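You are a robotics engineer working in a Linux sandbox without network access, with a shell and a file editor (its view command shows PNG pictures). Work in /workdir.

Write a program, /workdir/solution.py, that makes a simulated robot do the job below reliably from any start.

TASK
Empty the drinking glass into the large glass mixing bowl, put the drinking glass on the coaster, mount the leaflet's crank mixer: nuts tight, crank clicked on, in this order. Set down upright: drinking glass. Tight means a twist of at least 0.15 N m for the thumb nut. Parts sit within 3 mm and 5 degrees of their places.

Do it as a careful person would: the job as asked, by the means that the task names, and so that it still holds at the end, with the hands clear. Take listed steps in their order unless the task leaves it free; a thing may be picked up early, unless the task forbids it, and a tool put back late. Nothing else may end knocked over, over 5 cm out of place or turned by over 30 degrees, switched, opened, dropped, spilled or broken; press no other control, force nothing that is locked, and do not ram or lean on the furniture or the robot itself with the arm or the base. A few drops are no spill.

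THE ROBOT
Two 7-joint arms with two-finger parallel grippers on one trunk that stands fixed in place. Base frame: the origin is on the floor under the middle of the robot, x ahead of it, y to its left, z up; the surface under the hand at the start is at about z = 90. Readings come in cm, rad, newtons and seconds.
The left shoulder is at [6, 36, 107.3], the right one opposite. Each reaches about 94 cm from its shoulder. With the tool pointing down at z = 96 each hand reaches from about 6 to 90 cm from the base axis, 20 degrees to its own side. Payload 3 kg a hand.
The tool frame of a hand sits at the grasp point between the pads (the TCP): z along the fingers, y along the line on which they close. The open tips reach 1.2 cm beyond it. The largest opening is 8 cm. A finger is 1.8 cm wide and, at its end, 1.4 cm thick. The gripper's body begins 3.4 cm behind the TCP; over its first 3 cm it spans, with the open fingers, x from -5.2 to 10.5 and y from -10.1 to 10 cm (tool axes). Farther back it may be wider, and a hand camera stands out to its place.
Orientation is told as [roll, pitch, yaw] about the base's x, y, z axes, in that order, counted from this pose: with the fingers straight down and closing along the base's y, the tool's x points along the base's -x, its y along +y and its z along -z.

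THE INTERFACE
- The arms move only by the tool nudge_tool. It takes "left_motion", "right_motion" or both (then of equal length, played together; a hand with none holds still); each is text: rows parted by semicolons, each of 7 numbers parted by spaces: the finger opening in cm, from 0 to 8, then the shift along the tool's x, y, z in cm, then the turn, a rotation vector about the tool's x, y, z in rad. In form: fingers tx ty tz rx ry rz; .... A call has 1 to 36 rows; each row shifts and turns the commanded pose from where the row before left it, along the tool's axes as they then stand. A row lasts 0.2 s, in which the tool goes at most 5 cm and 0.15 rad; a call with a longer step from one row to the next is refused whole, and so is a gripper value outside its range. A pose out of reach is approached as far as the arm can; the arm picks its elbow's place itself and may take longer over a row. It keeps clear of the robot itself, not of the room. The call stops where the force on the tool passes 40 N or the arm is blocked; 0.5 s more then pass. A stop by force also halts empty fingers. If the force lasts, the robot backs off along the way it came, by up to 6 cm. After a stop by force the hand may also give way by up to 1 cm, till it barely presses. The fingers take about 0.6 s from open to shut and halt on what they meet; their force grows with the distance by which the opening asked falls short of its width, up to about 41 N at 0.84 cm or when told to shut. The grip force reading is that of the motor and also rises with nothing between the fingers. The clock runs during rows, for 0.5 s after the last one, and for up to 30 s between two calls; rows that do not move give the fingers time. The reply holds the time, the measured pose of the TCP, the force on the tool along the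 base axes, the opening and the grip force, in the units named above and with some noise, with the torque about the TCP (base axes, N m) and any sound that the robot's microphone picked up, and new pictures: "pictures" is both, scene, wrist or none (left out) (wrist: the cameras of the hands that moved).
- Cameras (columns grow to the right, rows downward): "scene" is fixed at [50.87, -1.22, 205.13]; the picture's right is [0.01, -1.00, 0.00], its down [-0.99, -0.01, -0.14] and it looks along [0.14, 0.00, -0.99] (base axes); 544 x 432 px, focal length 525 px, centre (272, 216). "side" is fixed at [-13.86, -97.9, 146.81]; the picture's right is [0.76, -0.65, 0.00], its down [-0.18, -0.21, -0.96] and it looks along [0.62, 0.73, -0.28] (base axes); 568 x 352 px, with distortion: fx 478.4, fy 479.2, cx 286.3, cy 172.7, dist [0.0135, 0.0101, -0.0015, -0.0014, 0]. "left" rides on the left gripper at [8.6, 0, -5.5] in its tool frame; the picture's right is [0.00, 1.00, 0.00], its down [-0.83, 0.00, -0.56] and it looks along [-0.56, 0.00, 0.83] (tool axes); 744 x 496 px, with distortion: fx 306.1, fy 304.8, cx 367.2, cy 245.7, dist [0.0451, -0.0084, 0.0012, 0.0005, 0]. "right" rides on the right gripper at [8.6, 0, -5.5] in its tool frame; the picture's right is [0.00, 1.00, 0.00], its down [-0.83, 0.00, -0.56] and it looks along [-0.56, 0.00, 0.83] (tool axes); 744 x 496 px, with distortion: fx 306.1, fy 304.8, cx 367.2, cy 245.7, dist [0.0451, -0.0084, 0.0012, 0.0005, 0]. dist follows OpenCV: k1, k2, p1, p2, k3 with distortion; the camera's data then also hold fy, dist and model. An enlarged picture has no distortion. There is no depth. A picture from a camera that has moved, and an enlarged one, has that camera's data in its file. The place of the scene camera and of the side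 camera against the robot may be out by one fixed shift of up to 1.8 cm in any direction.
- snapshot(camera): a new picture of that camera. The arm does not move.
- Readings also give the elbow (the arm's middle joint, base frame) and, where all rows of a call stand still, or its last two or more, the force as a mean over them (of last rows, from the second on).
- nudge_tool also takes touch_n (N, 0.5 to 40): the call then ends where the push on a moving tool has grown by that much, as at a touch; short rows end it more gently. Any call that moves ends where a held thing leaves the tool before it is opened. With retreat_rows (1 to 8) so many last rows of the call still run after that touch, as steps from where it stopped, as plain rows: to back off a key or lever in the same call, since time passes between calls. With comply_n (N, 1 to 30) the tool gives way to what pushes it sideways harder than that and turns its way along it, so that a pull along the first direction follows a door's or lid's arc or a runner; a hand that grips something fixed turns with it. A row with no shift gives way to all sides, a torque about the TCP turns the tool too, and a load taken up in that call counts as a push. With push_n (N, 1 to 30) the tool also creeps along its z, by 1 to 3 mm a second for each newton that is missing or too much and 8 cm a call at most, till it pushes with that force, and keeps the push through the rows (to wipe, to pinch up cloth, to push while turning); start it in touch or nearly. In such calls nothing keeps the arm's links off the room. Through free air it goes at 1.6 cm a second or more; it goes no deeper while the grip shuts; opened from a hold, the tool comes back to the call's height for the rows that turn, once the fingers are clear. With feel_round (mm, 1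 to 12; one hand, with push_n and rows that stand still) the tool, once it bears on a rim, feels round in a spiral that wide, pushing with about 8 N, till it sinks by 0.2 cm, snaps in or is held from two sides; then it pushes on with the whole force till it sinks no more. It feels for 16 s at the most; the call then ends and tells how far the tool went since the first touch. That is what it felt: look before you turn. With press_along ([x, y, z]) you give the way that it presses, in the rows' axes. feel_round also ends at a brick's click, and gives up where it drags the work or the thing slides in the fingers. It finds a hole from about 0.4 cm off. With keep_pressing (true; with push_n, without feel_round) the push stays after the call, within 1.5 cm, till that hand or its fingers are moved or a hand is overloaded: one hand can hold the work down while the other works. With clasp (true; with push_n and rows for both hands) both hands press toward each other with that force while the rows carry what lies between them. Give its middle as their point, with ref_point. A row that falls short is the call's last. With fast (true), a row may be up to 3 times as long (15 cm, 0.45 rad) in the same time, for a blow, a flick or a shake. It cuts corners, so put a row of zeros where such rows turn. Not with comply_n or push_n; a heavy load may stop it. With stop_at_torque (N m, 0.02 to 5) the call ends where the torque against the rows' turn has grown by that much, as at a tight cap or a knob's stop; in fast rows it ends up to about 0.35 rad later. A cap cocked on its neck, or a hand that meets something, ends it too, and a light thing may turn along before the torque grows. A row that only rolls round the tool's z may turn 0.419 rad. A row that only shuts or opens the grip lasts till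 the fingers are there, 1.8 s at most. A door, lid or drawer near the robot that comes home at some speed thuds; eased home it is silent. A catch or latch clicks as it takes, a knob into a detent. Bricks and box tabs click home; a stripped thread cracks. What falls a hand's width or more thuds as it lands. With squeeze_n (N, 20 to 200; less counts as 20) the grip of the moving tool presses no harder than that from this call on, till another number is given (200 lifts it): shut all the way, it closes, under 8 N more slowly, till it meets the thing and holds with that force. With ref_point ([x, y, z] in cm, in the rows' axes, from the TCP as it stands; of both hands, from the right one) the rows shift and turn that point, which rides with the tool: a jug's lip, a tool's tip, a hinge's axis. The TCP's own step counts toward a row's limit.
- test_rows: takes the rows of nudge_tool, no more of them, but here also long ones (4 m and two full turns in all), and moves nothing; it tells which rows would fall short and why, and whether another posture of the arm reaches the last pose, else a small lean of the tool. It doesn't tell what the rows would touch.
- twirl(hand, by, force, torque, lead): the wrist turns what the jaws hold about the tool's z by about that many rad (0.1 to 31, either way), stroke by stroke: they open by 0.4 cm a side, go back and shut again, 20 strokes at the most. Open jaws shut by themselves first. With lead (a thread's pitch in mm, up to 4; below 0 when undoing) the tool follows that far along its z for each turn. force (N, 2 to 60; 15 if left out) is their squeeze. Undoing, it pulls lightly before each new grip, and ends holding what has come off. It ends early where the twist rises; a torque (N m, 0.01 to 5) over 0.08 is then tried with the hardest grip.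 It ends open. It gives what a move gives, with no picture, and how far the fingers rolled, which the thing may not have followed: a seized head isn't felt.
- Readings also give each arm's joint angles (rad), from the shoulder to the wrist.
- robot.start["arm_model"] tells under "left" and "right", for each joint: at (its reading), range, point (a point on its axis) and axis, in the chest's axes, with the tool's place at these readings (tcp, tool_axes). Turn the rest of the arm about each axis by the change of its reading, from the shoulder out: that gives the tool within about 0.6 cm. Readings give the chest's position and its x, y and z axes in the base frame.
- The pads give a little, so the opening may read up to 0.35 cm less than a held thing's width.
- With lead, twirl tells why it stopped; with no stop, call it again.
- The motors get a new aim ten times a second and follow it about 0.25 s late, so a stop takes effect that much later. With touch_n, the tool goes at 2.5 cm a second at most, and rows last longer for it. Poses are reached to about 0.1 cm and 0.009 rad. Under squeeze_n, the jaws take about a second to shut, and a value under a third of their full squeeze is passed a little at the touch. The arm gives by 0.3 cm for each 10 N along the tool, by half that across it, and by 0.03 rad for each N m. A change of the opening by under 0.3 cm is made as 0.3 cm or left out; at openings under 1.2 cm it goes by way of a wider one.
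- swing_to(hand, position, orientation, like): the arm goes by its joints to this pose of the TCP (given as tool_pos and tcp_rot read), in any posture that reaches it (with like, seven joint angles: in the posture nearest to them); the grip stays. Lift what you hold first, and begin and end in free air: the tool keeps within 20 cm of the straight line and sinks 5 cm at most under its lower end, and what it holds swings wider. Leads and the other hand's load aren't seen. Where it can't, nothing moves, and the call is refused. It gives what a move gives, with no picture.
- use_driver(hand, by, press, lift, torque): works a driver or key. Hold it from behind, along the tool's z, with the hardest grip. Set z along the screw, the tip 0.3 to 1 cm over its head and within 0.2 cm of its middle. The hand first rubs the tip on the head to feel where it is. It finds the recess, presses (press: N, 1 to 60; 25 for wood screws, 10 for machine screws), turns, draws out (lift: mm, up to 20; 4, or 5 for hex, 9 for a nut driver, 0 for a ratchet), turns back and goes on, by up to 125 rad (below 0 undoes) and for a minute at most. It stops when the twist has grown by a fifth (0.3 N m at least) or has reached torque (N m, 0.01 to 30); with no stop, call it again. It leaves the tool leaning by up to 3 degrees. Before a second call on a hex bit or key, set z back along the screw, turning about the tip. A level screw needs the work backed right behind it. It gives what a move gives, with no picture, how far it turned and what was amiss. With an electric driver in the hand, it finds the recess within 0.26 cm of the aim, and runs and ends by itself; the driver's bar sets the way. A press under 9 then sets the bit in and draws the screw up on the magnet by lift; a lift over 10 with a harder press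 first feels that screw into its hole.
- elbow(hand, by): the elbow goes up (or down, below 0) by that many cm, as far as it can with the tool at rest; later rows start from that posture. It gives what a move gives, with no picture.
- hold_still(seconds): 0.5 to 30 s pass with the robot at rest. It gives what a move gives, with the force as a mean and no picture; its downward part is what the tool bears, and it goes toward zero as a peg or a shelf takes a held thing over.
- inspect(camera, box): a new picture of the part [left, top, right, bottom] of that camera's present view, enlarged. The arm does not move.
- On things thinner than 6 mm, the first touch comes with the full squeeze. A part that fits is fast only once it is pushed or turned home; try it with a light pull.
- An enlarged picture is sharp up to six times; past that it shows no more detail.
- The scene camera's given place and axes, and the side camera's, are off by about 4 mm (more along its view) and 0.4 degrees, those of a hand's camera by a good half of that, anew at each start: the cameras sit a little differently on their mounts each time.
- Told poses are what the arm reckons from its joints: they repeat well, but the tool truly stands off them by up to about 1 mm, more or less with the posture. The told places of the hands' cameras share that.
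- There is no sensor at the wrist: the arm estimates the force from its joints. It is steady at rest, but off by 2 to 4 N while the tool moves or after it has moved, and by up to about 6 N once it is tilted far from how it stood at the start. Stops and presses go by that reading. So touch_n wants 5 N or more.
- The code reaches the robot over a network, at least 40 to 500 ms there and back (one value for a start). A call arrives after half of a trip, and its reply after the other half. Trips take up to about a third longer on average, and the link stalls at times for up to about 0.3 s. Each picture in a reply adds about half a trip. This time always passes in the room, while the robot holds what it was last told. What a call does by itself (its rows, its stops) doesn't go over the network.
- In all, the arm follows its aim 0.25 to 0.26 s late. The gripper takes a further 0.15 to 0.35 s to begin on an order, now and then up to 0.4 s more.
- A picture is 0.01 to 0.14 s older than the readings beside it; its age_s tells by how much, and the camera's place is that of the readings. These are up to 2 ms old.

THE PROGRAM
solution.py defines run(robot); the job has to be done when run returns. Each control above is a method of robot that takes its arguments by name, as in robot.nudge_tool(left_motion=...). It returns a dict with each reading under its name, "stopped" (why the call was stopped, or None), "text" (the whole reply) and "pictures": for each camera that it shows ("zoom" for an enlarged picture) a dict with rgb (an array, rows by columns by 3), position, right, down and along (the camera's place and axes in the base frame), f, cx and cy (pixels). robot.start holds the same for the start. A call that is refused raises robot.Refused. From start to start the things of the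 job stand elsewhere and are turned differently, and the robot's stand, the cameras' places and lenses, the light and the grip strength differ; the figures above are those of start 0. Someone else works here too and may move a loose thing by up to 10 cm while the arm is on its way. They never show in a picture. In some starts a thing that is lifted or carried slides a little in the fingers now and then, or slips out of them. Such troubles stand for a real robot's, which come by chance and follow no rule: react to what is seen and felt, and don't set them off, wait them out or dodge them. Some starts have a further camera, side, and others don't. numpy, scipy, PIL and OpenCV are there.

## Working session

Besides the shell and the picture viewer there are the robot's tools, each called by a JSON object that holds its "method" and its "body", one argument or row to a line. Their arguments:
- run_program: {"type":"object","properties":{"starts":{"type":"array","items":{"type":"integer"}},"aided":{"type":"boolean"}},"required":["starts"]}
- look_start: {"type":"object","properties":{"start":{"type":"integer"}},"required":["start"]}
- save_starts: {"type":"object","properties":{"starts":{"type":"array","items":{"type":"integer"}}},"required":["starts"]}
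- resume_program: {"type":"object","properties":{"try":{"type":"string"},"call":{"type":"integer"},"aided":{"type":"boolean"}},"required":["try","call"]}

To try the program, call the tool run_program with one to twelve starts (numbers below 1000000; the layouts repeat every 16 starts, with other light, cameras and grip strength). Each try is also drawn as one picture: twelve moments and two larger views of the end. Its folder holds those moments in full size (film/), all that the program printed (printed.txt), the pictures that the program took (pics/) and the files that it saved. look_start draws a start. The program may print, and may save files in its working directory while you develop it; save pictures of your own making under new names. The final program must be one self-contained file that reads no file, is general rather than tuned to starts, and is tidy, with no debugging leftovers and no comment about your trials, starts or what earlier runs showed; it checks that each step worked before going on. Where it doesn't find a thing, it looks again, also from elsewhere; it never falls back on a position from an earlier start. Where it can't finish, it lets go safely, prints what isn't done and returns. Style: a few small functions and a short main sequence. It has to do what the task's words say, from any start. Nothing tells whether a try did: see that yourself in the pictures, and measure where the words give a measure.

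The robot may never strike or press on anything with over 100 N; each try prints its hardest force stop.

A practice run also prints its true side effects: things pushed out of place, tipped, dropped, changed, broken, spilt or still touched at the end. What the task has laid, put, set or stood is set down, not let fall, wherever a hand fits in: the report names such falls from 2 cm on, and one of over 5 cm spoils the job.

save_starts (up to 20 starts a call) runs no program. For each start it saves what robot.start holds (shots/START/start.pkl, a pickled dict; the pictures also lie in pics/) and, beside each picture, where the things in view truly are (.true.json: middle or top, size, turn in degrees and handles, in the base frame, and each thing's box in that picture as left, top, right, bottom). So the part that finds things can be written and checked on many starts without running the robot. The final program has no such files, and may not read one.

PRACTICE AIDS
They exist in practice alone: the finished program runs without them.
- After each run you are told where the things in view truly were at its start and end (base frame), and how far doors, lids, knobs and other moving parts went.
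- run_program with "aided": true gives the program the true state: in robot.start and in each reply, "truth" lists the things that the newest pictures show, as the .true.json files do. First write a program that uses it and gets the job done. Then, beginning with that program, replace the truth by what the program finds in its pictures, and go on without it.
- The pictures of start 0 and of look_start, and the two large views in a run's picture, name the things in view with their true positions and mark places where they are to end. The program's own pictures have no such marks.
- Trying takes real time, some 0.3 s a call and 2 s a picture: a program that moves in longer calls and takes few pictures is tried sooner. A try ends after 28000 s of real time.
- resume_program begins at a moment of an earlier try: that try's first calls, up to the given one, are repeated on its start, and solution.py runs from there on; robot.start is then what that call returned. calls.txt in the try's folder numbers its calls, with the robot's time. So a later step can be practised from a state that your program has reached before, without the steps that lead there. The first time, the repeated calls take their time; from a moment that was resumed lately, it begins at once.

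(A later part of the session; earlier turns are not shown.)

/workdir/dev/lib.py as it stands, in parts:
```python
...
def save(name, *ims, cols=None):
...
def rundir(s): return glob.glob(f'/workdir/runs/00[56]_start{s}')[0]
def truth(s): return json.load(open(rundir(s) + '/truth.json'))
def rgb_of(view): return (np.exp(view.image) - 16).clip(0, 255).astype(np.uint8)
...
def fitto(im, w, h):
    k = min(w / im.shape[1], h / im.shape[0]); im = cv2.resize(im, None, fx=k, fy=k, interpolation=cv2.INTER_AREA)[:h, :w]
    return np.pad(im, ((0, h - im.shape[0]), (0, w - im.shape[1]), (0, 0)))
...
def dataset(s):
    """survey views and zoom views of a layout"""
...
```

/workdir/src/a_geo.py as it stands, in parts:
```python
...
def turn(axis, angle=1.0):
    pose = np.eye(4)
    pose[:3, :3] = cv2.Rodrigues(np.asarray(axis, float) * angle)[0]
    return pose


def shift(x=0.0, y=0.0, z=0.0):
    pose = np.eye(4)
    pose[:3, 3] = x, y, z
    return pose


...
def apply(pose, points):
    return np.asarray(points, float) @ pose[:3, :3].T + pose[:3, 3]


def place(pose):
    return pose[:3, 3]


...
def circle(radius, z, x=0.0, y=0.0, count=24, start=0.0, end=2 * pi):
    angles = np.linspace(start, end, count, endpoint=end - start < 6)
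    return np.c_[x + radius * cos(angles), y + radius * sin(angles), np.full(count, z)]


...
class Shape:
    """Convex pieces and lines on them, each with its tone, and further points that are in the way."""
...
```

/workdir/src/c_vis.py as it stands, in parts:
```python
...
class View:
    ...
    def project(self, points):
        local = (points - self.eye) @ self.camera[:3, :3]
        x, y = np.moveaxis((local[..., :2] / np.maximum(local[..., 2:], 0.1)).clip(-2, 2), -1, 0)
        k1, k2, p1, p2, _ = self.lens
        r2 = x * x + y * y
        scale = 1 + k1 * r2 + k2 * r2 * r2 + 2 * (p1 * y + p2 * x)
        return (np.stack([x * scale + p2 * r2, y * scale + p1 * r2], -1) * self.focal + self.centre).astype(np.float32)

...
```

```bash
cd /workdir; cat dev/lib.py dev/det2.py dev/base.py
```

```text
import glob, json, os, sys, time, pickle
SRC = ''.join(open(f).read() for f in sorted(glob.glob('/workdir/src/[a-z]_*.py')))
exec(compile(SRC, 'solution', 'exec'))
np.set_printoptions(precision=3, suppress=True, linewidth=200)
def load(path):
    path = path.replace('.png', '').replace('.json', '')
    p = json.load(open(path + '.json'))
    p = {k: (np.array(v, float) if isinstance(v, list) else v) for k, v in p.items()}
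    p['rgb'] = cv2.imread(path + '.png')[:, :, ::-1].copy()
    return p
def save(name, *ims, cols=None):
    cols = cols or len(ims)
    ims = [np.dstack([i] * 3) if i.ndim == 2 else i for i in ims]
    rows = [ims[i:i + cols] for i in range(0, len(ims), cols)]
    out = []
    for r in rows:
        h = max(i.shape[0] for i in r)
        out.append(np.hstack([np.pad(i, ((0, h - i.shape[0]), (0, 0), (0, 0))) for i in r]))
    w = max(i.shape[1] for i in out)
    cv2.imwrite('/workdir/pics/' + name + '.png', np.vstack([np.pad(i, ((0, 0), (0, w - i.shape[1]), (0, 0))) for i in out])[:, :, ::-1].astype(np.uint8))
def rundir(s): return glob.glob(f'/workdir/runs/00[56]_start{s}')[0]
def truth(s): return json.load(open(rundir(s) + '/truth.json'))
def rgb_of(view): return (np.exp(view.image) - 16).clip(0, 255).astype(np.uint8)
def overlay(view, items, k=1, im=None, spread=0.06, crop=None, hidden=False):
    if im is None: im = cv2.resize(rgb_of(view), None, fx=k, fy=k, interpolation=cv2.INTER_CUBIC)
    allp = []
    for shape, pose in items:
        m = match_edges(shape, pose, view, spread)
        if hidden:
            for u in (view.project(apply(pose, shape.cloud)) + .5) * k - .5: cv2.circle(im, tuple((u * 16).astype(int)), 10, (0, 200, 255), -1, cv2.LINE_AA, 4)
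        if not len(m): continue
        uv = (view.project(m[:, :3]) + .5) * k - .5; allp.append(uv)
        for u, r in zip(uv, m):
            ok = r[7] * np.exp(-.5 * (r[6] / max(spread, .08)) ** 2) > .4
            cv2.circle(im, tuple((u * 16).astype(int)), 14, (0, 255, 0) if ok else (255, 0, 255), -1, cv2.LINE_AA, 4)
    if crop and allp:
        u = np.vstack(allp); a = np.maximum(u.min(0) - crop, 0).astype(int); b = (u.max(0) + crop).astype(int)
        im = im[a[1]:b[1], a[0]:b[0]]
    return im
def fitto(im, w, h):
    k = min(w / im.shape[1], h / im.shape[0]); im = cv2.resize(im, None, fx=k, fy=k, interpolation=cv2.INTER_AREA)[:h, :w]
    return np.pad(im, ((0, h - im.shape[0]), (0, w - im.shape[1]), (0, 0)))
def mount_of(pic, tool):
    return inv(tool) @ View(pic).camera
def describe(T):
    return f"{place(T).round(2)} yaw {np.degrees(heading(T[:3,0])):.1f} z {T[:3,2].round(3)}"
MOUNT = np.eye(4); MOUNT[:3] = np.transpose([[0, 1, 0], unit(np.array([-0.827, 0, -0.562])), unit(np.array([-0.562, 0, 0.827])), [8.555, 0, -5.405]])
def tool_of(pic): return View(pic).camera @ inv(MOUNT)
def calib(pics, B=np.eye(4)):
    V = [View(p, B @ inv(tool_of(p))) for p in pics]
    A, sc = fit(OPEN_PADS, np.eye(4), V, [.3] * 3 + [.004] * 3, (.3, .15, .07, .03), shift(*place(MOUNT)))
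    return inv(A) @ B, sc
def view_of(pic, C, g=8):
    T = tool_of(pic); return View(pic, T @ C @ inv(T), [(fingers(g), T)])
_cache = {}
def dataset(s):
    """survey views and zoom views of a layout"""
    if s in _cache: return _cache[s]
    fs = sorted(glob.glob(rundir(s) + '/pics/*.png'))[5:]
    sv, zv = [], []
    B = {k[1]: about(place(M), turn(x[3:6])) for k, (M, x) in pickle.load(open('/workdir/dev/cal1.pkl', 'rb')).items() if k[0] == s and os.environ.get('ROT')}
    C = {side: calib([load(f) for f in fs if side in os.path.basename(f)], B.get(side, np.eye(4)))[0] for side in ('left', 'right')}
    for f in fs:
        b = os.path.basename(f)
        if 'left' in b: side = 'left'
        if 'right' in b: side = 'right'
        (zv if 'zoom' in b else sv).append(view_of(load(f), C[side]))
    _cache.clear(); _cache[s] = sv, zv
    return sv, zv
from lib import *
NAMES = {'bowl': ['large glass mixing bowl'], 'side bowl': ['glass flour bowl', 'glass potato bowl'], 'leaflet': ['mixer leaflet'], 'bridge': ['mixer bridge'], 'glass': ['drinking glass'], 'nut': ['thumb nut']}
def err(th, T):
    lo, hi = th.shape.edges[:, :3].min(0), th.shape.edges[:, :3].max(0); c = apply(th.pose, (lo + hi) / 2)
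    d = [norm((np.array(t.get('centre', t.get('top'))) - c)[:2]) for t in T if t['name'] in NAMES.get(th.kind, [th.kind])]
    return min(d) if d else -1
if __name__ == '__main__':
  for s in map(int, sys.argv[1:]):
    sv, zv = dataset(s); T = truth(s); known = []; spots = {}; out = []
    t0 = time.time()
    for kind in LOOKS:
        t1 = time.time(); c = candidates(kind, sv, known, spots)
        n = 2 if kind in ('side bowl', 'beater', 'nut') else 1
        if kind not in ('beater', 'crank', 'nut'): known += c[:n]
        out.append(kind + ' ' + ' '.join('%.2f(%.1f)' % (t.score, err(t, T)) for t in c[:n + (1 if kind not in ('beater', 'nut') else 2)]))
    print(s, '%.0fs' % (time.time() - t0), ' | '.join(out), flush=True)
import numpy as np, cv2, pickle
from scipy.spatial.transform import Rotation as Rot

R0 = np.diag([-1.0, 1.0, -1.0])

def rpy(roll=0.0, pitch=0.0, yaw=0.0):
    return Rot.from_euler('xyz', [roll, pitch, yaw]).as_matrix() @ R0

class Arm:
    def __init__(s, robot, side):
        s.robot, s.side = robot, side
        s.take(robot.start)
        s.p, s.R = s.mp.copy(), s.mR.copy()
        s.grip = 8.0
    def take(s, r):
        k = s.side + '_'
        s.mp = np.array(r[k + 'tool_pos'], float)
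        s.mR = rpy(*r[k + 'tcp_rot'])
        s.f = np.array(r[k + 'ft_force']); s.m = np.array(r[k + 'moment'])
        s.opening = r[k + 'opening']; s.q = np.array(r[k + 'joint angles'])
        s.r = r
    def rows(s, way, step=4.0, turn=0.13):
        out = []
        p, R = s.p, s.R
        for P, Q, g in way:
            rv = Rot.from_matrix(R.T @ Q).as_rotvec()
            n = max(1, int(np.ceil(max(np.linalg.norm(P - p) / step, np.linalg.norm(rv) / turn))))
            d = (P - p) / n
            for i in range(n):
                out.append([g, *(R.T @ d), *(rv / n)])
                R = R @ Rot.from_rotvec(rv / n).as_matrix()
            p = P
        return out
    def send(s, rows, **kw):
        kw.setdefault('pictures', 'none')
        t = '; '.join(' '.join('%.4f' % v for v in r) for r in rows)
        r = s.robot.nudge_tool(**{s.side + '_motion': t}, **kw)
        s.take(r)
        return r
    def go(s, p=None, R=None, grip=None, step=4.0, turn=0.13, **kw):
        p = s.p if p is None else np.array(p, float)
        R = s.R if R is None else R
        if grip is not None: s.grip = grip
        rows = s.rows([(p, R, s.grip)], step, turn)
        for i in range(0, len(rows), 36):
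            r = s.send(rows[i:i + 36], **kw)
            if r['stopped']:
                s.p, s.R = s.mp.copy(), s.mR.copy()
                return r
        s.p, s.R = p, R
        if np.linalg.norm(s.mp - p) > 0.5: s.p, s.R = s.mp.copy(), s.mR.copy()
        return r
    def show(s, tag=''):
        print(tag, s.side, 'p', s.mp.round(2), 'cmd', s.p.round(2), 'rot', s.r[s.side + '_tcp_rot'], 'F', s.f, 'M', s.m, 'open', s.opening, s.r[s.side + '_finger_force'], 'q', s.q.round(2), s.r['stopped'], 't', s.r['clock'])

CAM_P = np.array([8.6, 0, -5.5])
def cam_pose(target, dist, az, el):
    """tool pose so that the hand camera looks at target from dist, heading az, looking down by el"""
    pitch = el - np.arctan2(0.826, 0.5637)
    R = rpy(0, pitch, az)
    a = np.array([np.cos(el) * np.cos(az), np.cos(el) * np.sin(az), -np.sin(el)])
    c = np.array(target, float) - dist * a
    return c - R @ CAM_P, R

def project(pic, P):
    d = np.asarray(P, float) - pic['position']
    x, y, z = d @ pic['right'], d @ pic['down'], d @ pic['along']
    x, y = x / z, y / z
    if 'dist' in pic:
        k1, k2, p1, p2, k3 = pic['dist']
        r2 = x * x + y * y
        s = 1 + k1 * r2 + k2 * r2 * r2 + k3 * r2 ** 3
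        x, y = x * s + 2 * p1 * x * y + p2 * (r2 + 2 * x * x), y * s + p1 * (r2 + 2 * y * y) + 2 * p2 * x * y
    return np.stack([pic['cx'] + pic['f'] * x, pic['cy'] + pic.get('fy', pic['f']) * y], -1)

def hand_cam(robot, arm):
    s = robot.start
    pic = s['pictures'][arm.side]
    R = rpy(*s[arm.side + '_tcp_rot']); p = np.array(s[arm.side + '_tool_pos'])
    out = {k: v for k, v in pic.items() if k != 'rgb'}
    out['position'] = arm.mp + arm.mR @ R.T @ (pic['position'] - p)
    for k in ('right', 'down', 'along'):
        out[k] = arm.mR @ R.T @ pic[k]
    return out

def zoom(robot, arm, P, half):
    c = hand_cam(robot, arm)
    u, v = project(c, P)
    w = half * c['f'] / ((np.array(P) - c['position']) @ c['along'])
    w = max(w, 62)
    box = [u - w, v - w / 1.5, u + w, v + w / 1.5]
    box = [int(max(0, box[0])), int(max(0, box[1])), int(min(744, box[2])), int(min(496, box[3]))]
    return robot.inspect(camera=arm.side, box=box)['pictures']['zoom']

def rot(v):
    return cv2.Rodrigues(np.array(v, float))[0]
def rotvec(R):
    return Rot.from_matrix(R).as_rotvec()

class Kin:
    def __init__(s, start, side):
        m = start['arm_model'][side]
        s.at, s.lim = np.array(m['at']), np.array(m['range']); s.lim[3, 0] = 0.55
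        s.pt = np.array(m['point']) + start['chest position']
        s.ax = np.array(m['axis']); s.ax /= np.linalg.norm(s.ax, axis=1)[:, None]
        s.tcp = np.array(m['tcp']) + start['chest position']
        s.R = np.array(m['tool_axes']).T
    def fk(s, q):
        R, t, pts, axs = np.eye(3), np.zeros(3), [], []
        for p, a, d in zip(s.pt, s.ax, q - s.at):
            pts.append(R @ p + t); axs.append(R @ a)
            Q = rot(a * d)
            t = t + R @ (p - Q @ p); R = R @ Q
        return R @ s.tcp + t, R @ s.R, np.array(pts), np.array(axs)
    def ik(s, p, R, q, its=30):
        q = q.copy()
        for _ in range(its):
            P, Q, pts, axs = s.fk(q)
            e = np.r_[(p - P) / 30, cv2.Rodrigues(R @ Q.T)[0].ravel()]
            n = np.linalg.norm(e)
            if n < 2e-3: return q, True
            J = np.vstack([np.cross(axs, P - pts).T / 30, axs.T])
            room = np.minimum(q - s.lim[:, 0], s.lim[:, 1] - q)
            w = np.clip(room / 0.5, 0.05, 1)
            dq = w * (J.T @ np.linalg.solve((J * w) @ J.T + 1e-3 * np.eye(6), e * min(1, 0.4 / n)))
            q = np.clip(q + dq, s.lim[:, 0] + 0.05, s.lim[:, 1] - 0.05)
        return q, False
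    def follow(s, q, p, R):
        P, Q = s.fk(q)[:2]
        rv = rotvec(R @ Q.T)
        n = int(max(np.linalg.norm(p - P) / 10, np.linalg.norm(rv) / 0.35)) + 1
        for i in range(1, n + 1):
            q, ok = s.ik(P + (p - P) * i / n, rot(rv * i / n) @ Q, q)
            if not ok: break
        return q, ok
```

```bash
cd /workdir; cat dev/exp.py; cat runs/005_start0/truth.json | head -c 5000; ls runs/014_start0 runs/014_start0/pics | head -50
```

```text
D = np.radians
class X:
    def __init__(s, robot):
        s.robot = robot; s.T = {}; s.L = Arm(robot, 'left'); s.R = Arm(robot, 'right')
        s.L.grip, s.R.grip = s.L.opening, s.R.opening
        s.note(robot.start)
    def note(s, r, *names):
        s.T.update({t['name']: [] for t in r.get('truth', [])})
        for t in r.get('truth', []):
            s.T[t['name']].append({**t, 'centre': t.get('centre', t.get('top'))})
        for n in names:
            print('   ', n, [(t['centre'], t['yaw'], t['tilt'], t['foot_top_z']) for t in s.T.get(n, [])])
    def c(s, n, i=0): return np.array(s.T[n][i]['centre'])
    def show(s, a, tag):
        print(tag, a.mp.round(2), 'F', a.f, 'M', a.m, 'op', a.opening, [l[:110] for l in a.r['text'].split('\n') if not l.startswith(('left', 'right', 'chest', 'clock', 'stops so'))])
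    def sync(s, a, r):
        a.take(r); a.p, a.R = a.mp.copy(), a.mR.copy(); a.grip = a.opening
[{"name": "drinking glass", "centre": [75.4, -22.1, 95.4], "size": [8.2, 8.2, 10.8], "yaw": -91.0, "tilt": 0, "foot_top_z": [90.0, 100.8]}, {"name": "large glass mixing bowl", "centre": [75.0, -5.0, 95.2], "size": [22.8, 22.8, 10.3], "yaw": -90.0, "tilt": 0, "foot_top_z": [90.0, 100.3]}, {"name": "coaster", "top": [82.5, -35.5, 90.5], "size": [8.0, 8.0], "yaw": -105.0}, {"name": "mixer bridge", "centre": [69.0, 26.5, 93.3], "size": [24.4, 8.7, 5.0], "yaw": 0.0, "tilt": 0, "foot_top_z": [90.8, 95.8]}, {"name": "beater", "centre": [74.0, 8.8, 92.0], "size": [3.8, 3.8, 11.9], "yaw": 107.0, "tilt": 81, "foot_top_z": [88.8, 95.2]}, {"name": "beater", "centre": [88.8, 24.3, 92.0], "size": [3.8, 3.8, 11.9], "yaw": -138.0, "tilt": 81, "foot_top_z": [88.8, 95.2]}, {"name": "gearbox", "centre": [60.6, 17.1, 93.1], "size": [19.2, 4.1, 4.7], "yaw": 169.0, "tilt": 0, "foot_top_z": [90.8, 95.5]}, {"name": "thumb nut", "centre": [59.1, -25.4, 91.6], "size": [2.7, 2.7, 1.6], "yaw": -87.0, "tilt": 0, "foot_top_z": [90.8, 92.4]}, {"name": "thumb nut", "centre": [61.1, -30.3, 91.6], "size": [2.7, 2.7, 1.6], "yaw": 165.0, "tilt": 0, "foot_top_z": [90.8, 92.4]}, {"name": "crank", "centre": [66.2, -25.8, 92.0], "size": [7.9, 2.4, 4.6], "yaw": -70.0, "tilt": 82, "foot_top_z": [90.3, 93.8]}, {"name": "glass flour bowl", "centre": [69.0, -51.5, 94.5], "size": [19.8, 19.8, 9.0], "yaw": -70.0, "tilt": 0, "foot_top_z": [90.0, 99.0]}, {"name": "crank board", "centre": [62.8, -28.7, 90.8], "size": [15.0, 13.0, 1.6], "yaw": -87.0, "tilt": 0, "foot_top_z": [90.0, 91.6]}, {"name": "balloon whisk", "centre": [72.8, 37.5, 92.2], "size": [28.1, 6.6, 6.3], "yaw": 4.0, "tilt": 5, "foot_top_z": [87.8, 96.7]}, {"name":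 "kitchen scale tare button", "centre": [59.4, 57.5, 91.9], "handles": [[59.4, 57.5, 92.1]], "moves": "slides", "axis": [0.0, 0.0, -1.0], "now": -0.0, "shut_open": [0.0, 0.2]}, {"name": "tablespoon", "centre": [69.0, 46.0, 90.9], "size": [20.4, 4.2, 1.8], "yaw": -2.0, "tilt": 0, "foot_top_z": [90.0, 91.8], "handles": [[66.2, 46.1, 90.9]]}, {"name": "mixer board", "centre": [72.5, 21.0, 95.6], "size": [23.0, 34.0, 11.2], "yaw": -90.0, "tilt": 0, "foot_top_z": [90.0, 101.2]}, {"name": "lid", "centre": [102.0, 40.0, 99.4], "size": [3.9, 3.9, 1.8], "yaw": -78.0, "tilt": 0, "foot_top_z": [98.5, 100.3]}, {"name": "small glass bowl", "centre": [88.5, 55.0, 92.7], "size": [11.9, 11.6, 5.4], "yaw": -90.0, "tilt": 0, "foot_top_z": [90.0, 95.4]}, {"name": "coaster", "centre": [82.5, -35.5, 90.3], "size": [9.6, 9.6, 0.6], "yaw": -105.0, "tilt": 0, "foot_top_z": [90.0, 90.6]}]runs/014_start0:
calls.txt
film
film.png
pics
pose_left_-45_45.pkl
pose_left_-90_60.pkl
pose_left_0_60.pkl
pose_left_0_90.pkl
pose_left_170_60.pkl
pose_left_90_60.pkl
pose_right_-45_45.pkl
pose_right_-90_60.pkl
pose_right_0_60.pkl
pose_right_0_90.pkl
pose_right_170_60.pkl
pose_right_90_60.pkl
printed.txt
solution.py

runs/014_start0/pics:
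000_left.json
000_left.png
000_right.json
000_right.png
000_scene.json
000_scene.png
000_side.json
000_side.png
004_left.json
004_left.png
006_zoom.json
006_zoom.png
007_zoom.json
007_zoom.png
010_left.json
010_left.png
012_zoom.json
012_zoom.png
013_zoom.json
013_zoom.png
018_left.json
018_left.png
022_left.json
022_left.png
025_left.json
025_left.png
032_left.json
032_left.png
036_left.json
```

View /workdir/start0/pics/000_scene.png

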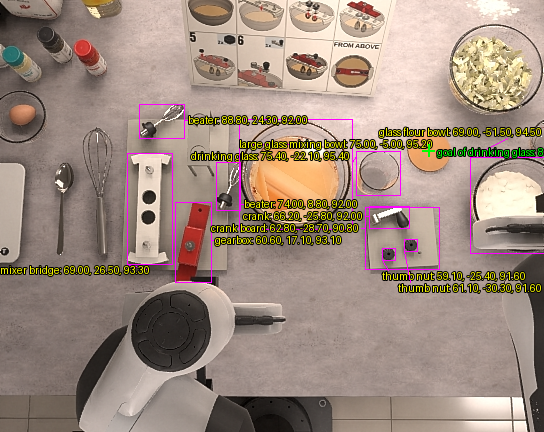

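```bash
cd /workdir; ls pics | tr '\n' ' '; ls shots shots/* | head -60
```

```text
a.png b.png c.png m.png m0.png m1.png m2.png m3.png m4.png shots:
0
1
10
11
12
13
14
15
2
3
4
5
6
7
8
9

shots/0:
pics
start.pkl

shots/1:
pics
start.pkl

shots/10:
pics
start.pkl

shots/11:
pics
start.pkl

shots/12:
pics
start.pkl

shots/13:
pics
start.pkl

shots/14:
pics
start.pkl

shots/15:
pics
start.pkl

shots/2:
pics
start.pkl

shots/3:
pics
start.pkl

shots/4:
pics
```

```bash
cd /workdir; cat > dev/lay2.py <<'E'
from lib import *
ims=[]
for s in range(16):
    fs=sorted(glob.glob(rundir(s)+'/pics/*scene.png'))
    im=cv2.imread(fs[-1])[:,:,::-1].copy()
    im=cv2.resize(im[40:330,60:500],None,fx=1.1,fy=1.1,interpolation=cv2.INTER_CUBIC)
    cv2.putText(im,str(s),(5,25),0,0.9,(255,255,0),2)
    ims.append(im)
save('a',*ims,cols=4)
print(fs)
for s in range(16):
    T=truth(s); o=[]
    for t in T:
        if t['name'] in('beater','mixer bridge','gearbox','large glass mixing bowl','drinking glass','crank','mixer board','mixer leaflet') and 'centre' in t: o.append(f"{t['name'].split()[-1][:4]} {t['centre'][0]:.0f},{t['centre'][1]:.0f},{t['centre'][2]:.1f} y{t['yaw']:.0f} t{t['tilt']}")
    print(s,' | '.join(o))
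E
cd dev; python lay2.py
```

```text
['/workdir/runs/006_start15/pics/000_scene.png', '/workdir/runs/006_start15/pics/003_scene.png']
0 glas 75,-22,95.4 y-91 t0 | bowl 75,-5,95.2 y-90 t0 | brid 69,26,93.3 y0 t0 | beat 74,9,92.0 y107 t81 | beat 89,24,92.0 y-138 t81 | gear 61,17,93.1 y169 t0 | cran 66,-26,92.0 y-70 t82 | boar 72,21,95.6 y-90 t0
1 glas 66,-3,95.4 y-90 t0 | bowl 59,15,95.2 y-92 t0 | brid 59,46,93.3 y0 t0 | beat 79,29,91.6 y146 t86 | beat 75,45,92.4 y-179 t86 | gear 56,36,93.1 y0 t0 | cran 56,-9,93.1 y-87 t0 | boar 62,41,95.6 y-90 t0 | leaf 94,17,103.3 y-89 t0
2 glas 71,-23,95.4 y-80 t0 | bowl 70,-5,95.2 y-90 t0 | brid 64,26,93.3 y0 t0 | beat 74,15,97.4 y-90 t0 | beat 82,21,92.0 y79 t92 | gear 59,13,93.1 y-169 t0 | cran 62,-34,91.8 y-170 t81 | boar 67,21,95.6 y-90 t0 | leaf 97,-2,103.3 y-90 t0
3 glas 79,-12,95.4 y-86 t0 | bowl 75,5,95.2 y-90 t0 | brid 69,36,93.3 y0 t0 | beat 61,1,91.7 y19 t86 | beat 61,17,92.1 y39 t92 | gear 66,26,93.1 y0 t0 | cran 64,-18,92.0 y-75 t82 | boar 72,31,95.6 y-90 t0 | leaf 105,10,103.3 y-87 t0
4 glas 73,-3,95.4 y-83 t0 | bowl 70,15,95.2 y-90 t0 | brid 65,46,93.3 y-1 t0 | beat 75,34,97.4 y-91 t0 | beat 82,34,97.4 y-91 t0 | gear 62,36,93.1 y-1 t0 | cran 61,-6,92.0 y-124 t82 | boar 69,41,95.6 y-91 t0 | leaf 99,19,103.3 y-95 t0
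5 glas 82,-16,95.4 y-154 t0 | bowl 53,-1,95.2 y0 t0 | brid 64,32,93.3 y0 t0 | beat 78,9,91.7 y12 t87 | beat 83,23,92.2 y107 t83 | gear 61,21,93.1 y0 t0 | cran 59,-21,92.0 y88 t82 | boar 68,26,95.6 y-90 t0 | leaf 101,2,103.3 y-94 t0
6 glas 79,-22,95.4 y-177 t0 | bowl 70,-5,95.2 y-90 t0 | brid 59,26,93.3 y0 t0 | beat 78,22,92.1 y-84 t82 | beat 76,14,97.4 y-90 t0 | gear 56,15,93.1 y0 t0 | cran 59,-24,92.0 y-61 t82 | boar 63,20,95.6 y-90 t0 | leaf 101,-7,103.3 y-81 t0
7 glas 74,-24,95.4 y-2 t0 | bowl 64,-4,95.2 y2 t0 | brid 59,26,93.3 y0 t0 | beat 79,-1,91.7 y1 t86 | beat 76,15,97.4 y-90 t0 | gear 49,15,93.1 y-6 t0 | cran 55,-28,93.1 y-81 t0 | boar 62,21,95.6 y-90 t0 | leaf 96,-4,103.3 y-103 t0
8 glas 70,-14,95.4 y-85 t0 | bowl 65,5,95.2 y-90 t0 | brid 59,36,93.3 y0 t0 | beat 69,25,97.4 y-90 t0 | beat 79,29,92.1 y-134 t81 | gear 49,22,93.1 y9 t0 | cran 56,-16,92.0 y179 t82 | boar 62,31,95.6 y-90 t0 | leaf 94,12,103.3 y-89 t0
9 glas 66,-14,95.4 y-91 t0 | bowl 65,5,95.2 y-90 t0 | brid 59,36,93.3 y0 t0 | beat 68,28,97.1 y123 t13 | beat 78,30,92.1 y110 t92 | gear 52,23,93.1 y180 t0 | cran 55,-19,93.1 y-94 t0 | boar 62,31,95.6 y-90 t0 | leaf 92,8,103.3 y-90 t0
10 glas 74,-14,95.4 y-97 t0 | bowl 70,5,95.2 y-90 t0 | brid 64,36,93.3 y0 t0 | beat 80,21,92.1 y0 t92 | beat 81,30,92.4 y-114 t86 | gear 61,26,93.1 y0 t0 | cran 63,-18,92.0 y116 t82 | boar 68,31,95.6 y-90 t0 | leaf 101,6,103.3 y-84 t0
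11 glas 76,-18,95.4 y-99 t0 | bowl 70,0,95.2 y-90 t0 | brid 66,31,93.3 y0 t0 | beat 76,20,97.4 y-90 t0 | beat 88,30,92.0 y22 t93 | gear 63,21,93.1 y0 t0 | cran 60,-25,92.0 y65 t82 | boar 70,26,95.6 y-90 t0 | leaf 99,3,103.3 y-90 t0
12 glas 70,-13,95.4 y164 t0 | bowl 65,5,95.2 y-90 t0 | brid 59,36,93.3 y0 t0 | beat 69,25,97.4 y-90 t0 | beat 76,25,97.4 y-90 t0 | gear 56,23,93.1 y-162 t0 | cran 55,-21,92.0 y174 t82 | boar 62,31,95.6 y-90 t0 | leaf 95,6,103.3 y-92 t0
13 glas 71,-19,95.4 y-91 t0 | bowl 50,0,95.2 y-86 t0 | brid 52,24,92.9 y11 t2 | beat 74,18,92.4 y-159 t86 | beat 70,33,92.4 y114 t86 | gear 72,-3,92.3 y-54 t0 | cran 56,-24,93.1 y-91 t0 | boar 62,26,95.6 y-90 t0 | leaf 96,4,103.3 y-82 t0
14 glas 77,-13,95.4 y-94 t0 | bowl 65,5,95.2 y-90 t0 | brid 59,36,93.3 y0 t0 | beat 69,25,97.4 y-90 t0 | beat 76,25,97.4 y-90 t0 | gear 56,26,93.1 y0 t0 | cran 57,-15,91.9 y-163 t82 | boar 62,31,95.6 y-90 t0 | leaf 97,6,103.3 y-101 t0
15 glas 68,-18,95.4 y-86 t0 | bowl 65,0,95.2 y-90 t0 | brid 59,32,93.3 y0 t0 | beat 79,29,92.0 y47 t93 | beat 47,10,91.6 y-40 t87 | gear 56,21,93.1 y0 t0 | cran 55,-24,93.1 y-86 t0 | boar 62,26,95.6 y-90 t0 | leaf 92,3,103.3 y-90 t0
```

View /workdir/pics/a.png

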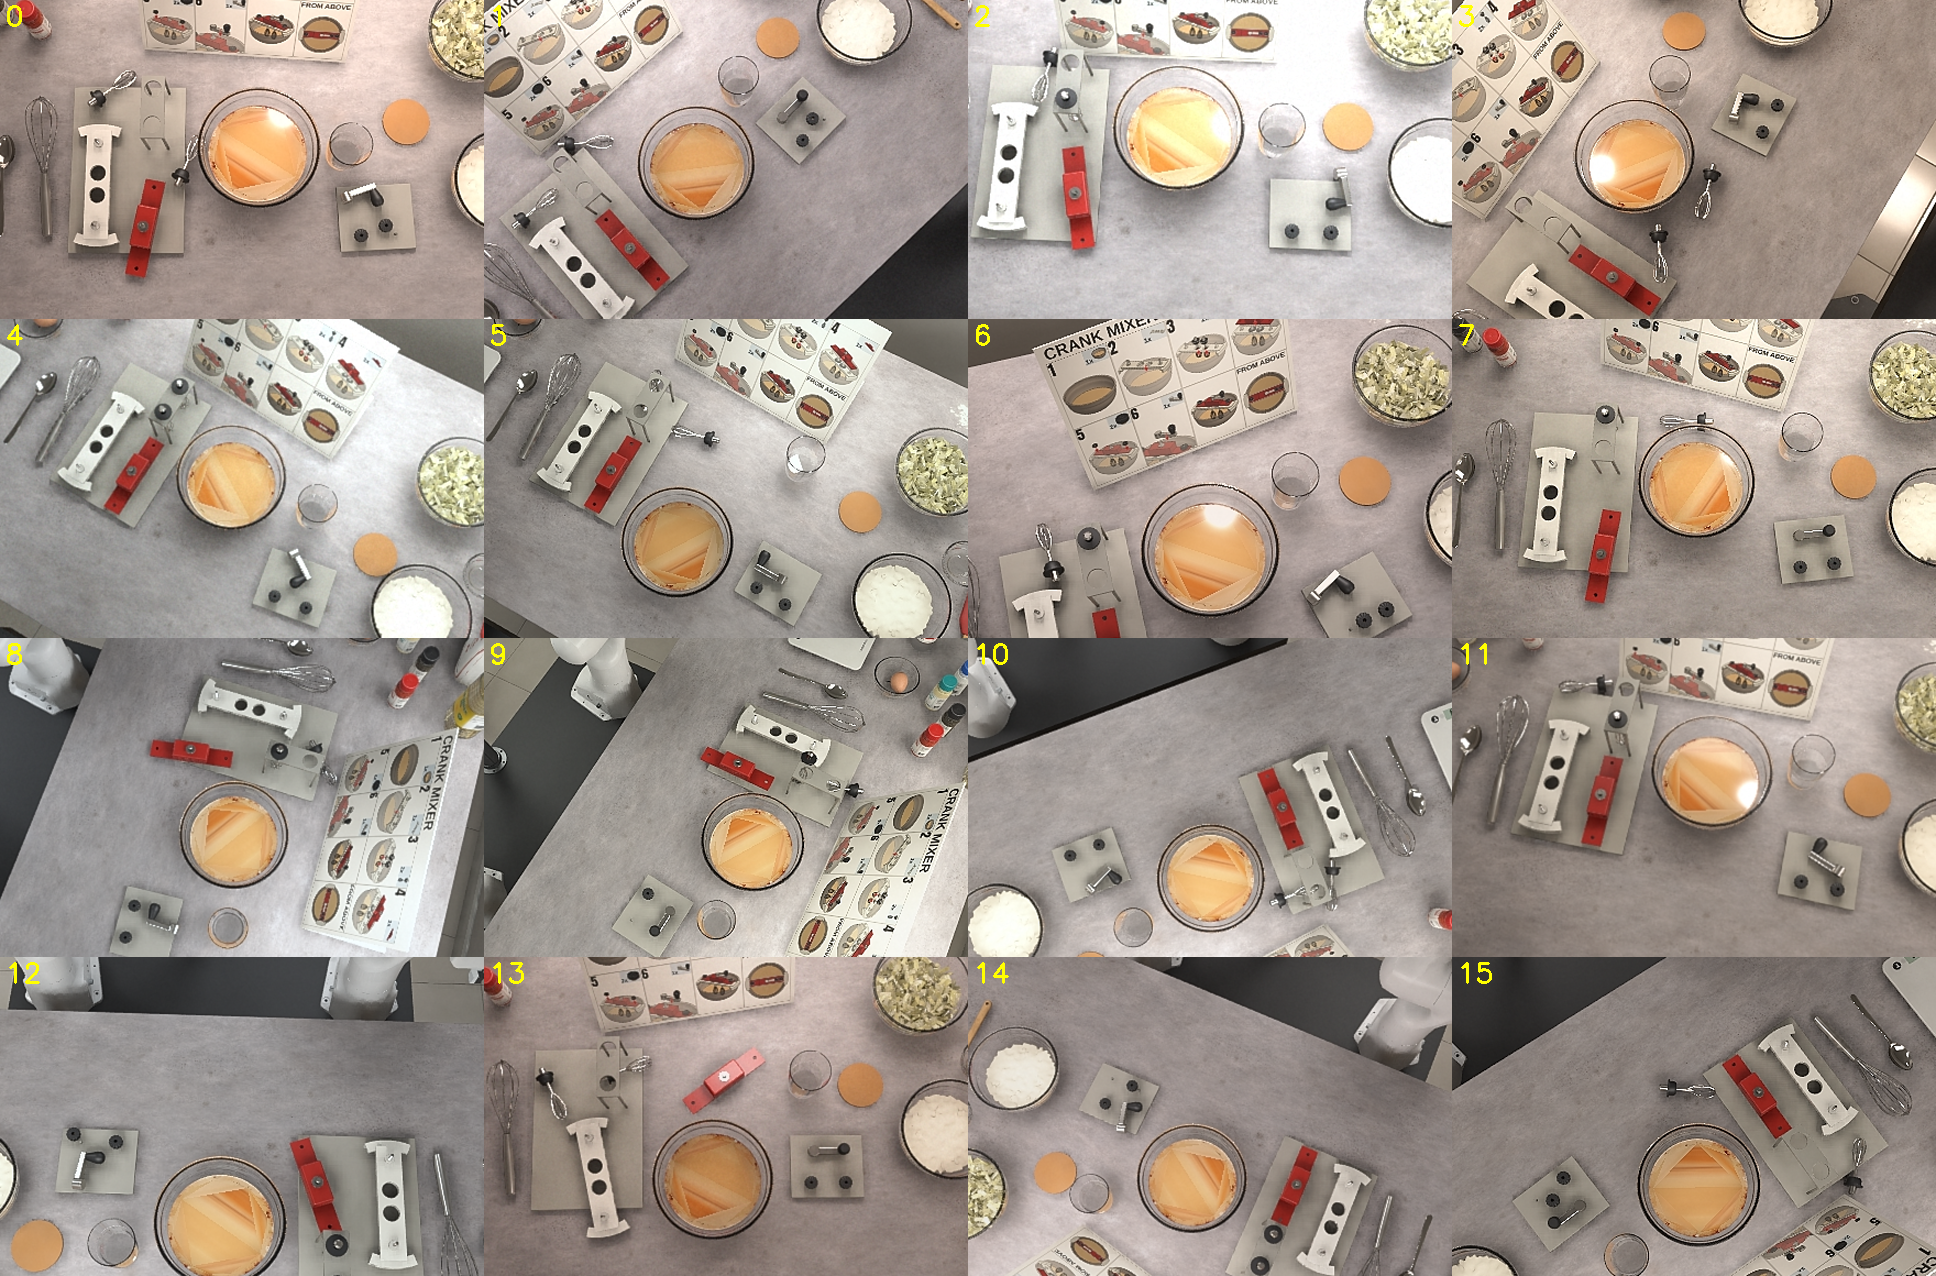

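```bash
cd /workdir/dev; cat fit1.py det1.py; python - <<'E'
from lib import *
for s in (1,2,6,7,14):
    for t in truth(s):
        if 'leaf' in t['name']: print(s,t)
names={}
for s in range(16):
    for t in truth(s):
        if 'size' in t and 'centre' in t: names.setdefault(t['name'],[]).append((s,t['centre'],t['size']))
for n,v in names.items():
    c=np.array([x[1] for x in v]); print(n,len(v),v[0][2],c.min(0),c.max(0))
E
```

```text
from lib import *
name, kind = sys.argv[1], sys.argv[2]; starts = list(map(int, sys.argv[3:]))
ims = []
for s in starts:
    sv, zv = dataset(s)
    for t in truth(s):
        if t['name'] != name or 'centre' not in t: continue
        c = np.array(t['centre']); S = SHAPES[kind]
        lo, hi = S.cloud.min(0), S.cloud.max(0); mid = (lo + hi) / 2
        if kind in ('bowl', 'glass', 'nut', 'beater'): mid[:2] = 0
        if t['tilt'] > 10: continue
        G = shift(*c) @ turn(Z, radians(t['yaw'])) @ shift(*-mid)
        near = [v for v in zv if norm(v.project(c) - [372, 248]) < 150]
        t0 = time.time()
        P, sc = fit(S, G, sv + near, [.5, .5, .5, .002, .002, .05])
        print(s, 'd', place(P) - place(G), 'z', place(P)[2].round(2), 'yaw', np.degrees(rotvec(P @ inv(G))), '%.2f' % sc, len(near), '%.1fs' % (time.time() - t0))
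        for v in near[:2]: ims.append(fitto(overlay(v, [(S, P)], 2, crop=30)[::-1, ::-1], 660, 440))
if ims: save('m', *ims[:6], cols=2)
from lib import *
ims = []
CUES['flat'] = lambda c: c.mean(2) + 0.5
for s in (2, 4, 7):
    sv, zv = dataset(s)
    for z, cue in ((90, 'green'), (90, 'flat'), (90, 'line')):
        m = overhead(sv, z, cue)
        ims.append(cv2.resize((m[::-1, ::-1] * 255).astype(np.uint8), None, fx=.92, fy=.92)[:200])
for s in (2, 4, 7):
    sv, zv = dataset(s); t = [t for t in truth(s) if t['name'] == 'mixer leaflet'][0]
    P = shift(*t['centre'][:2], 90) @ turn(Z, radians(t['yaw'] + 90))
    ims.append(fitto(overlay(sv[2], [(SHAPES['leaflet'], P)], spread=.3)[::-1, ::-1], 441, 300))
save('m', *ims, cols=3)
1 {'name': 'mixer leaflet', 'centre': [94.3, 17.1, 103.3], 'size': [42.0, 19.3, 26.5], 'yaw': -89.0, 'tilt': 0, 'foot_top_z': [90.0, 116.5]}
2 {'name': 'mixer leaflet', 'centre': [96.8, -2.2, 103.3], 'size': [42.0, 19.3, 26.5], 'yaw': -90.0, 'tilt': 0, 'foot_top_z': [90.0, 116.5]}
6 {'name': 'mixer leaflet', 'centre': [101.0, -6.7, 103.3], 'size': [42.0, 19.3, 26.5], 'yaw': -81.0, 'tilt': 0, 'foot_top_z': [90.0, 116.5]}
7 {'name': 'mixer leaflet', 'centre': [96.3, -3.6, 103.3], 'size': [42.0, 19.3, 26.5], 'yaw': -103.0, 'tilt': 0, 'foot_top_z': [90.0, 116.5]}
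14 {'name': 'mixer leaflet', 'centre': [96.6, 5.5, 103.3], 'size': [42.0, 19.3, 26.5], 'yaw': -101.0, 'tilt': 0, 'foot_top_z': [90.0, 116.5]}
drinking glass 16 [8.2, 8.2, 10.8] [ 65.9 -24.2  95.4] [82.2 -2.8 95.4]
large glass mixing bowl 16 [22.8, 22.8, 10.3] [50.3 -5.  95.2] [75.  15.2 95.2]
mixer bridge 16 [24.4, 8.7, 5.0] [51.9 23.6 92.9] [69.  46.5 93.3]
beater 32 [3.8, 3.8, 11.9] [47.  -0.9 91.6] [88.8 45.1 97.4]
gearbox 16 [19.2, 4.1, 4.7] [48.8 -2.7 92.3] [72.1 36.  93.1]
thumb nut 32 [2.7, 2.7, 1.6] [ 43.9 -37.1  90.8] [61.1 -4.8 91.6]
crank 16 [7.9, 2.4, 4.6] [ 54.7 -34.   91.8] [66.2 -5.7 93.1]
glass flour bowl 16 [19.8, 19.8, 9.0] [ 59.  -51.5  94.5] [ 69.  -31.5  94.5]
crank board 16 [15.0, 13.0, 1.6] [ 51.8 -29.5  90.8] [62.8 -7.7 90.8]
balloon whisk 16 [28.1, 6.6, 6.3] [62.8 37.5 92.2] [72.8 57.5 92.2]
tablespoon 14 [20.4, 4.2, 1.8] [59.  46.  90.9] [69.  56.  90.9]
mixer board 16 [23.0, 34.0, 11.2] [62.5 20.3 95.6] [72.5 41.  95.6]
lid 16 [3.9, 3.9, 1.8] [92.  40.  99.4] [102.   53.   99.4]
small glass bowl 3 [11.9, 11.6, 5.4] [83.5 55.  92.7] [88.5 55.  92.7]
coaster 16 [9.6, 9.6, 0.6] [ 68.5 -37.2  90.3] [ 85.4 -18.4  90.3]
mixer leaflet 15 [42.0, 19.3, 26.5] [ 92.   -6.7 103.3] [105.2  18.6 103.3]
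rubber spatula 5 [26.6, 5.4, 1.3] [ 58.  -59.   90.6] [ 68.  -49.   90.6]
little glass dish 11 [9.9, 9.6, 4.6] [ 73.8 -56.5  92.3] [ 83.8 -41.5  92.3]
pastry brush 1 [20.6, 3.6, 1.1] [ 59.  -56.5  90.6] [ 59.  -56.5  90.6]
glass potato bowl 15 [19.8, 19.8, 9.0] [ 88.5 -48.   94.5] [ 98.5 -28.   94.5]
paprika jar 11 [4.3, 4.3, 10.0] [92. 40. 95.] [97. 50. 95.]
kitchen scale 1 [17.0, 22.0, 1.8] [63.  68.  90.9] [63.  68.  90.9]
```

```bash
cd /workdir/dev; cat > lf.py <<'E'
from lib import *
ims=[]
for s in (2,7,14):
    sv, zv = dataset(s); t = [t for t in truth(s) if t['name'] == 'mixer leaflet'][0]
    P = shift(*t['centre'][:2], 90) @ turn(Z, radians(t['yaw'] + 90))
    for v in (sv[1],sv[3],sv[7]):
        im=rgb_of(v).copy()
        for top,col in ((4,(255,0,0)),(9.65,(0,0,255))):
            q=apply(P,[(-9.65,-21,0),(-9.65,21,0),(top,21,26.5),(top,-21,26.5)])
            pts=np.vstack([q[i]+(q[(i+1)%4]-q[i])*np.linspace(0,1,30)[:,None] for i in range(4)])
            for u in v.project(pts): cv2.circle(im,tuple(u.astype(int)),1,col,-1)
        ims.append(fitto(im[::-1,::-1],620,413))
save('m',*ims,cols=3)
E
python lf.py
```

```text
(no output)
```

View /workdir/pics/m.png

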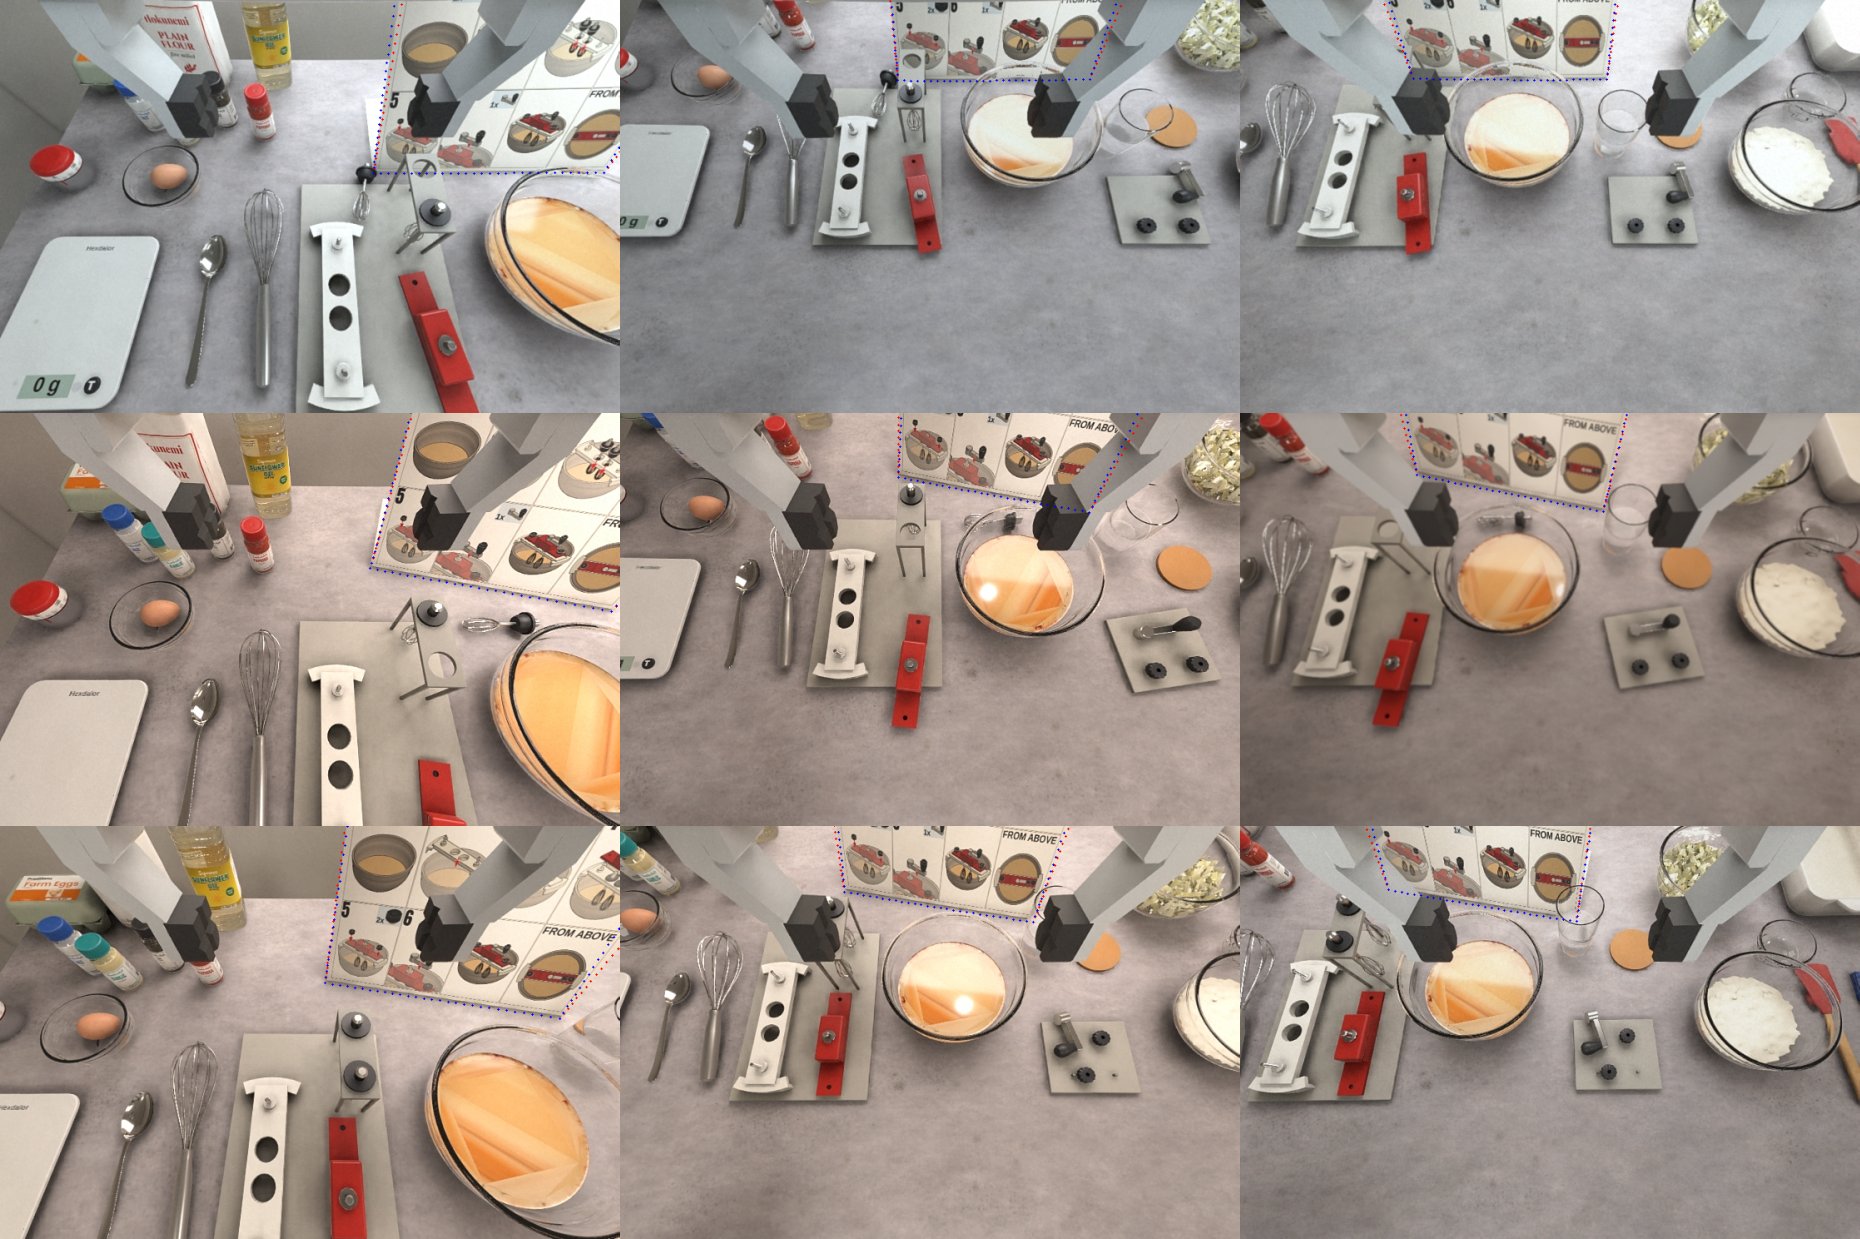

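```bash
cd /workdir/dev; cat > lf.py <<'E'
from lib import *
res={}
for s in (2,7,14,4,6):
    sv, zv = dataset(s); t = [t for t in truth(s) if t['name'] == 'mixer leaflet'][0]
    P = shift(*t['centre'][:2], 90) @ turn(Z, radians(t['yaw'] + 90))
    for top in (4,6,7,8,9,9.65):
      for w in (20.8,21):
        S=Shape([(PLAIN,np.array([(x,y,z) for y in (-w,w) for x,z in ((-9.65,0),(top,26.5),(top+.2,26.4),(-9.4,0))]))],spacing=1)
        Q,sc=fit(S,P,sv,[.5,.5,.1,.003,.003,.02],(.4,.2,.12))
        res.setdefault((top,w),[]).append((sc,*(place(Q)-place(P))))
for k,v in res.items(): print(k,np.mean(v,0))
E
python lf.py
```

```text
(4, 20.8) [0.39  0.091 0.103 0.014]
(4, 21) [ 0.411  0.111 -0.036 -0.018]
(6, 20.8) [ 0.4    0.118  0.082 -0.   ]
(6, 21) [ 0.435 -0.027 -0.002  0.06 ]
(7, 20.8) [0.397 0.118 0.081 0.002]
(7, 21) [ 0.412 -0.01   0.004  0.043]
(8, 20.8) [0.393 0.104 0.063 0.019]
(8, 21) [ 0.396 -0.019  0.007  0.054]
(9, 20.8) [0.374 0.036 0.101 0.025]
(9, 21) [ 0.37   0.017 -0.011  0.048]
(9.65, 20.8) [0.373 0.033 0.093 0.005]
(9.65, 21) [ 0.365  0.017 -0.018  0.018]
```

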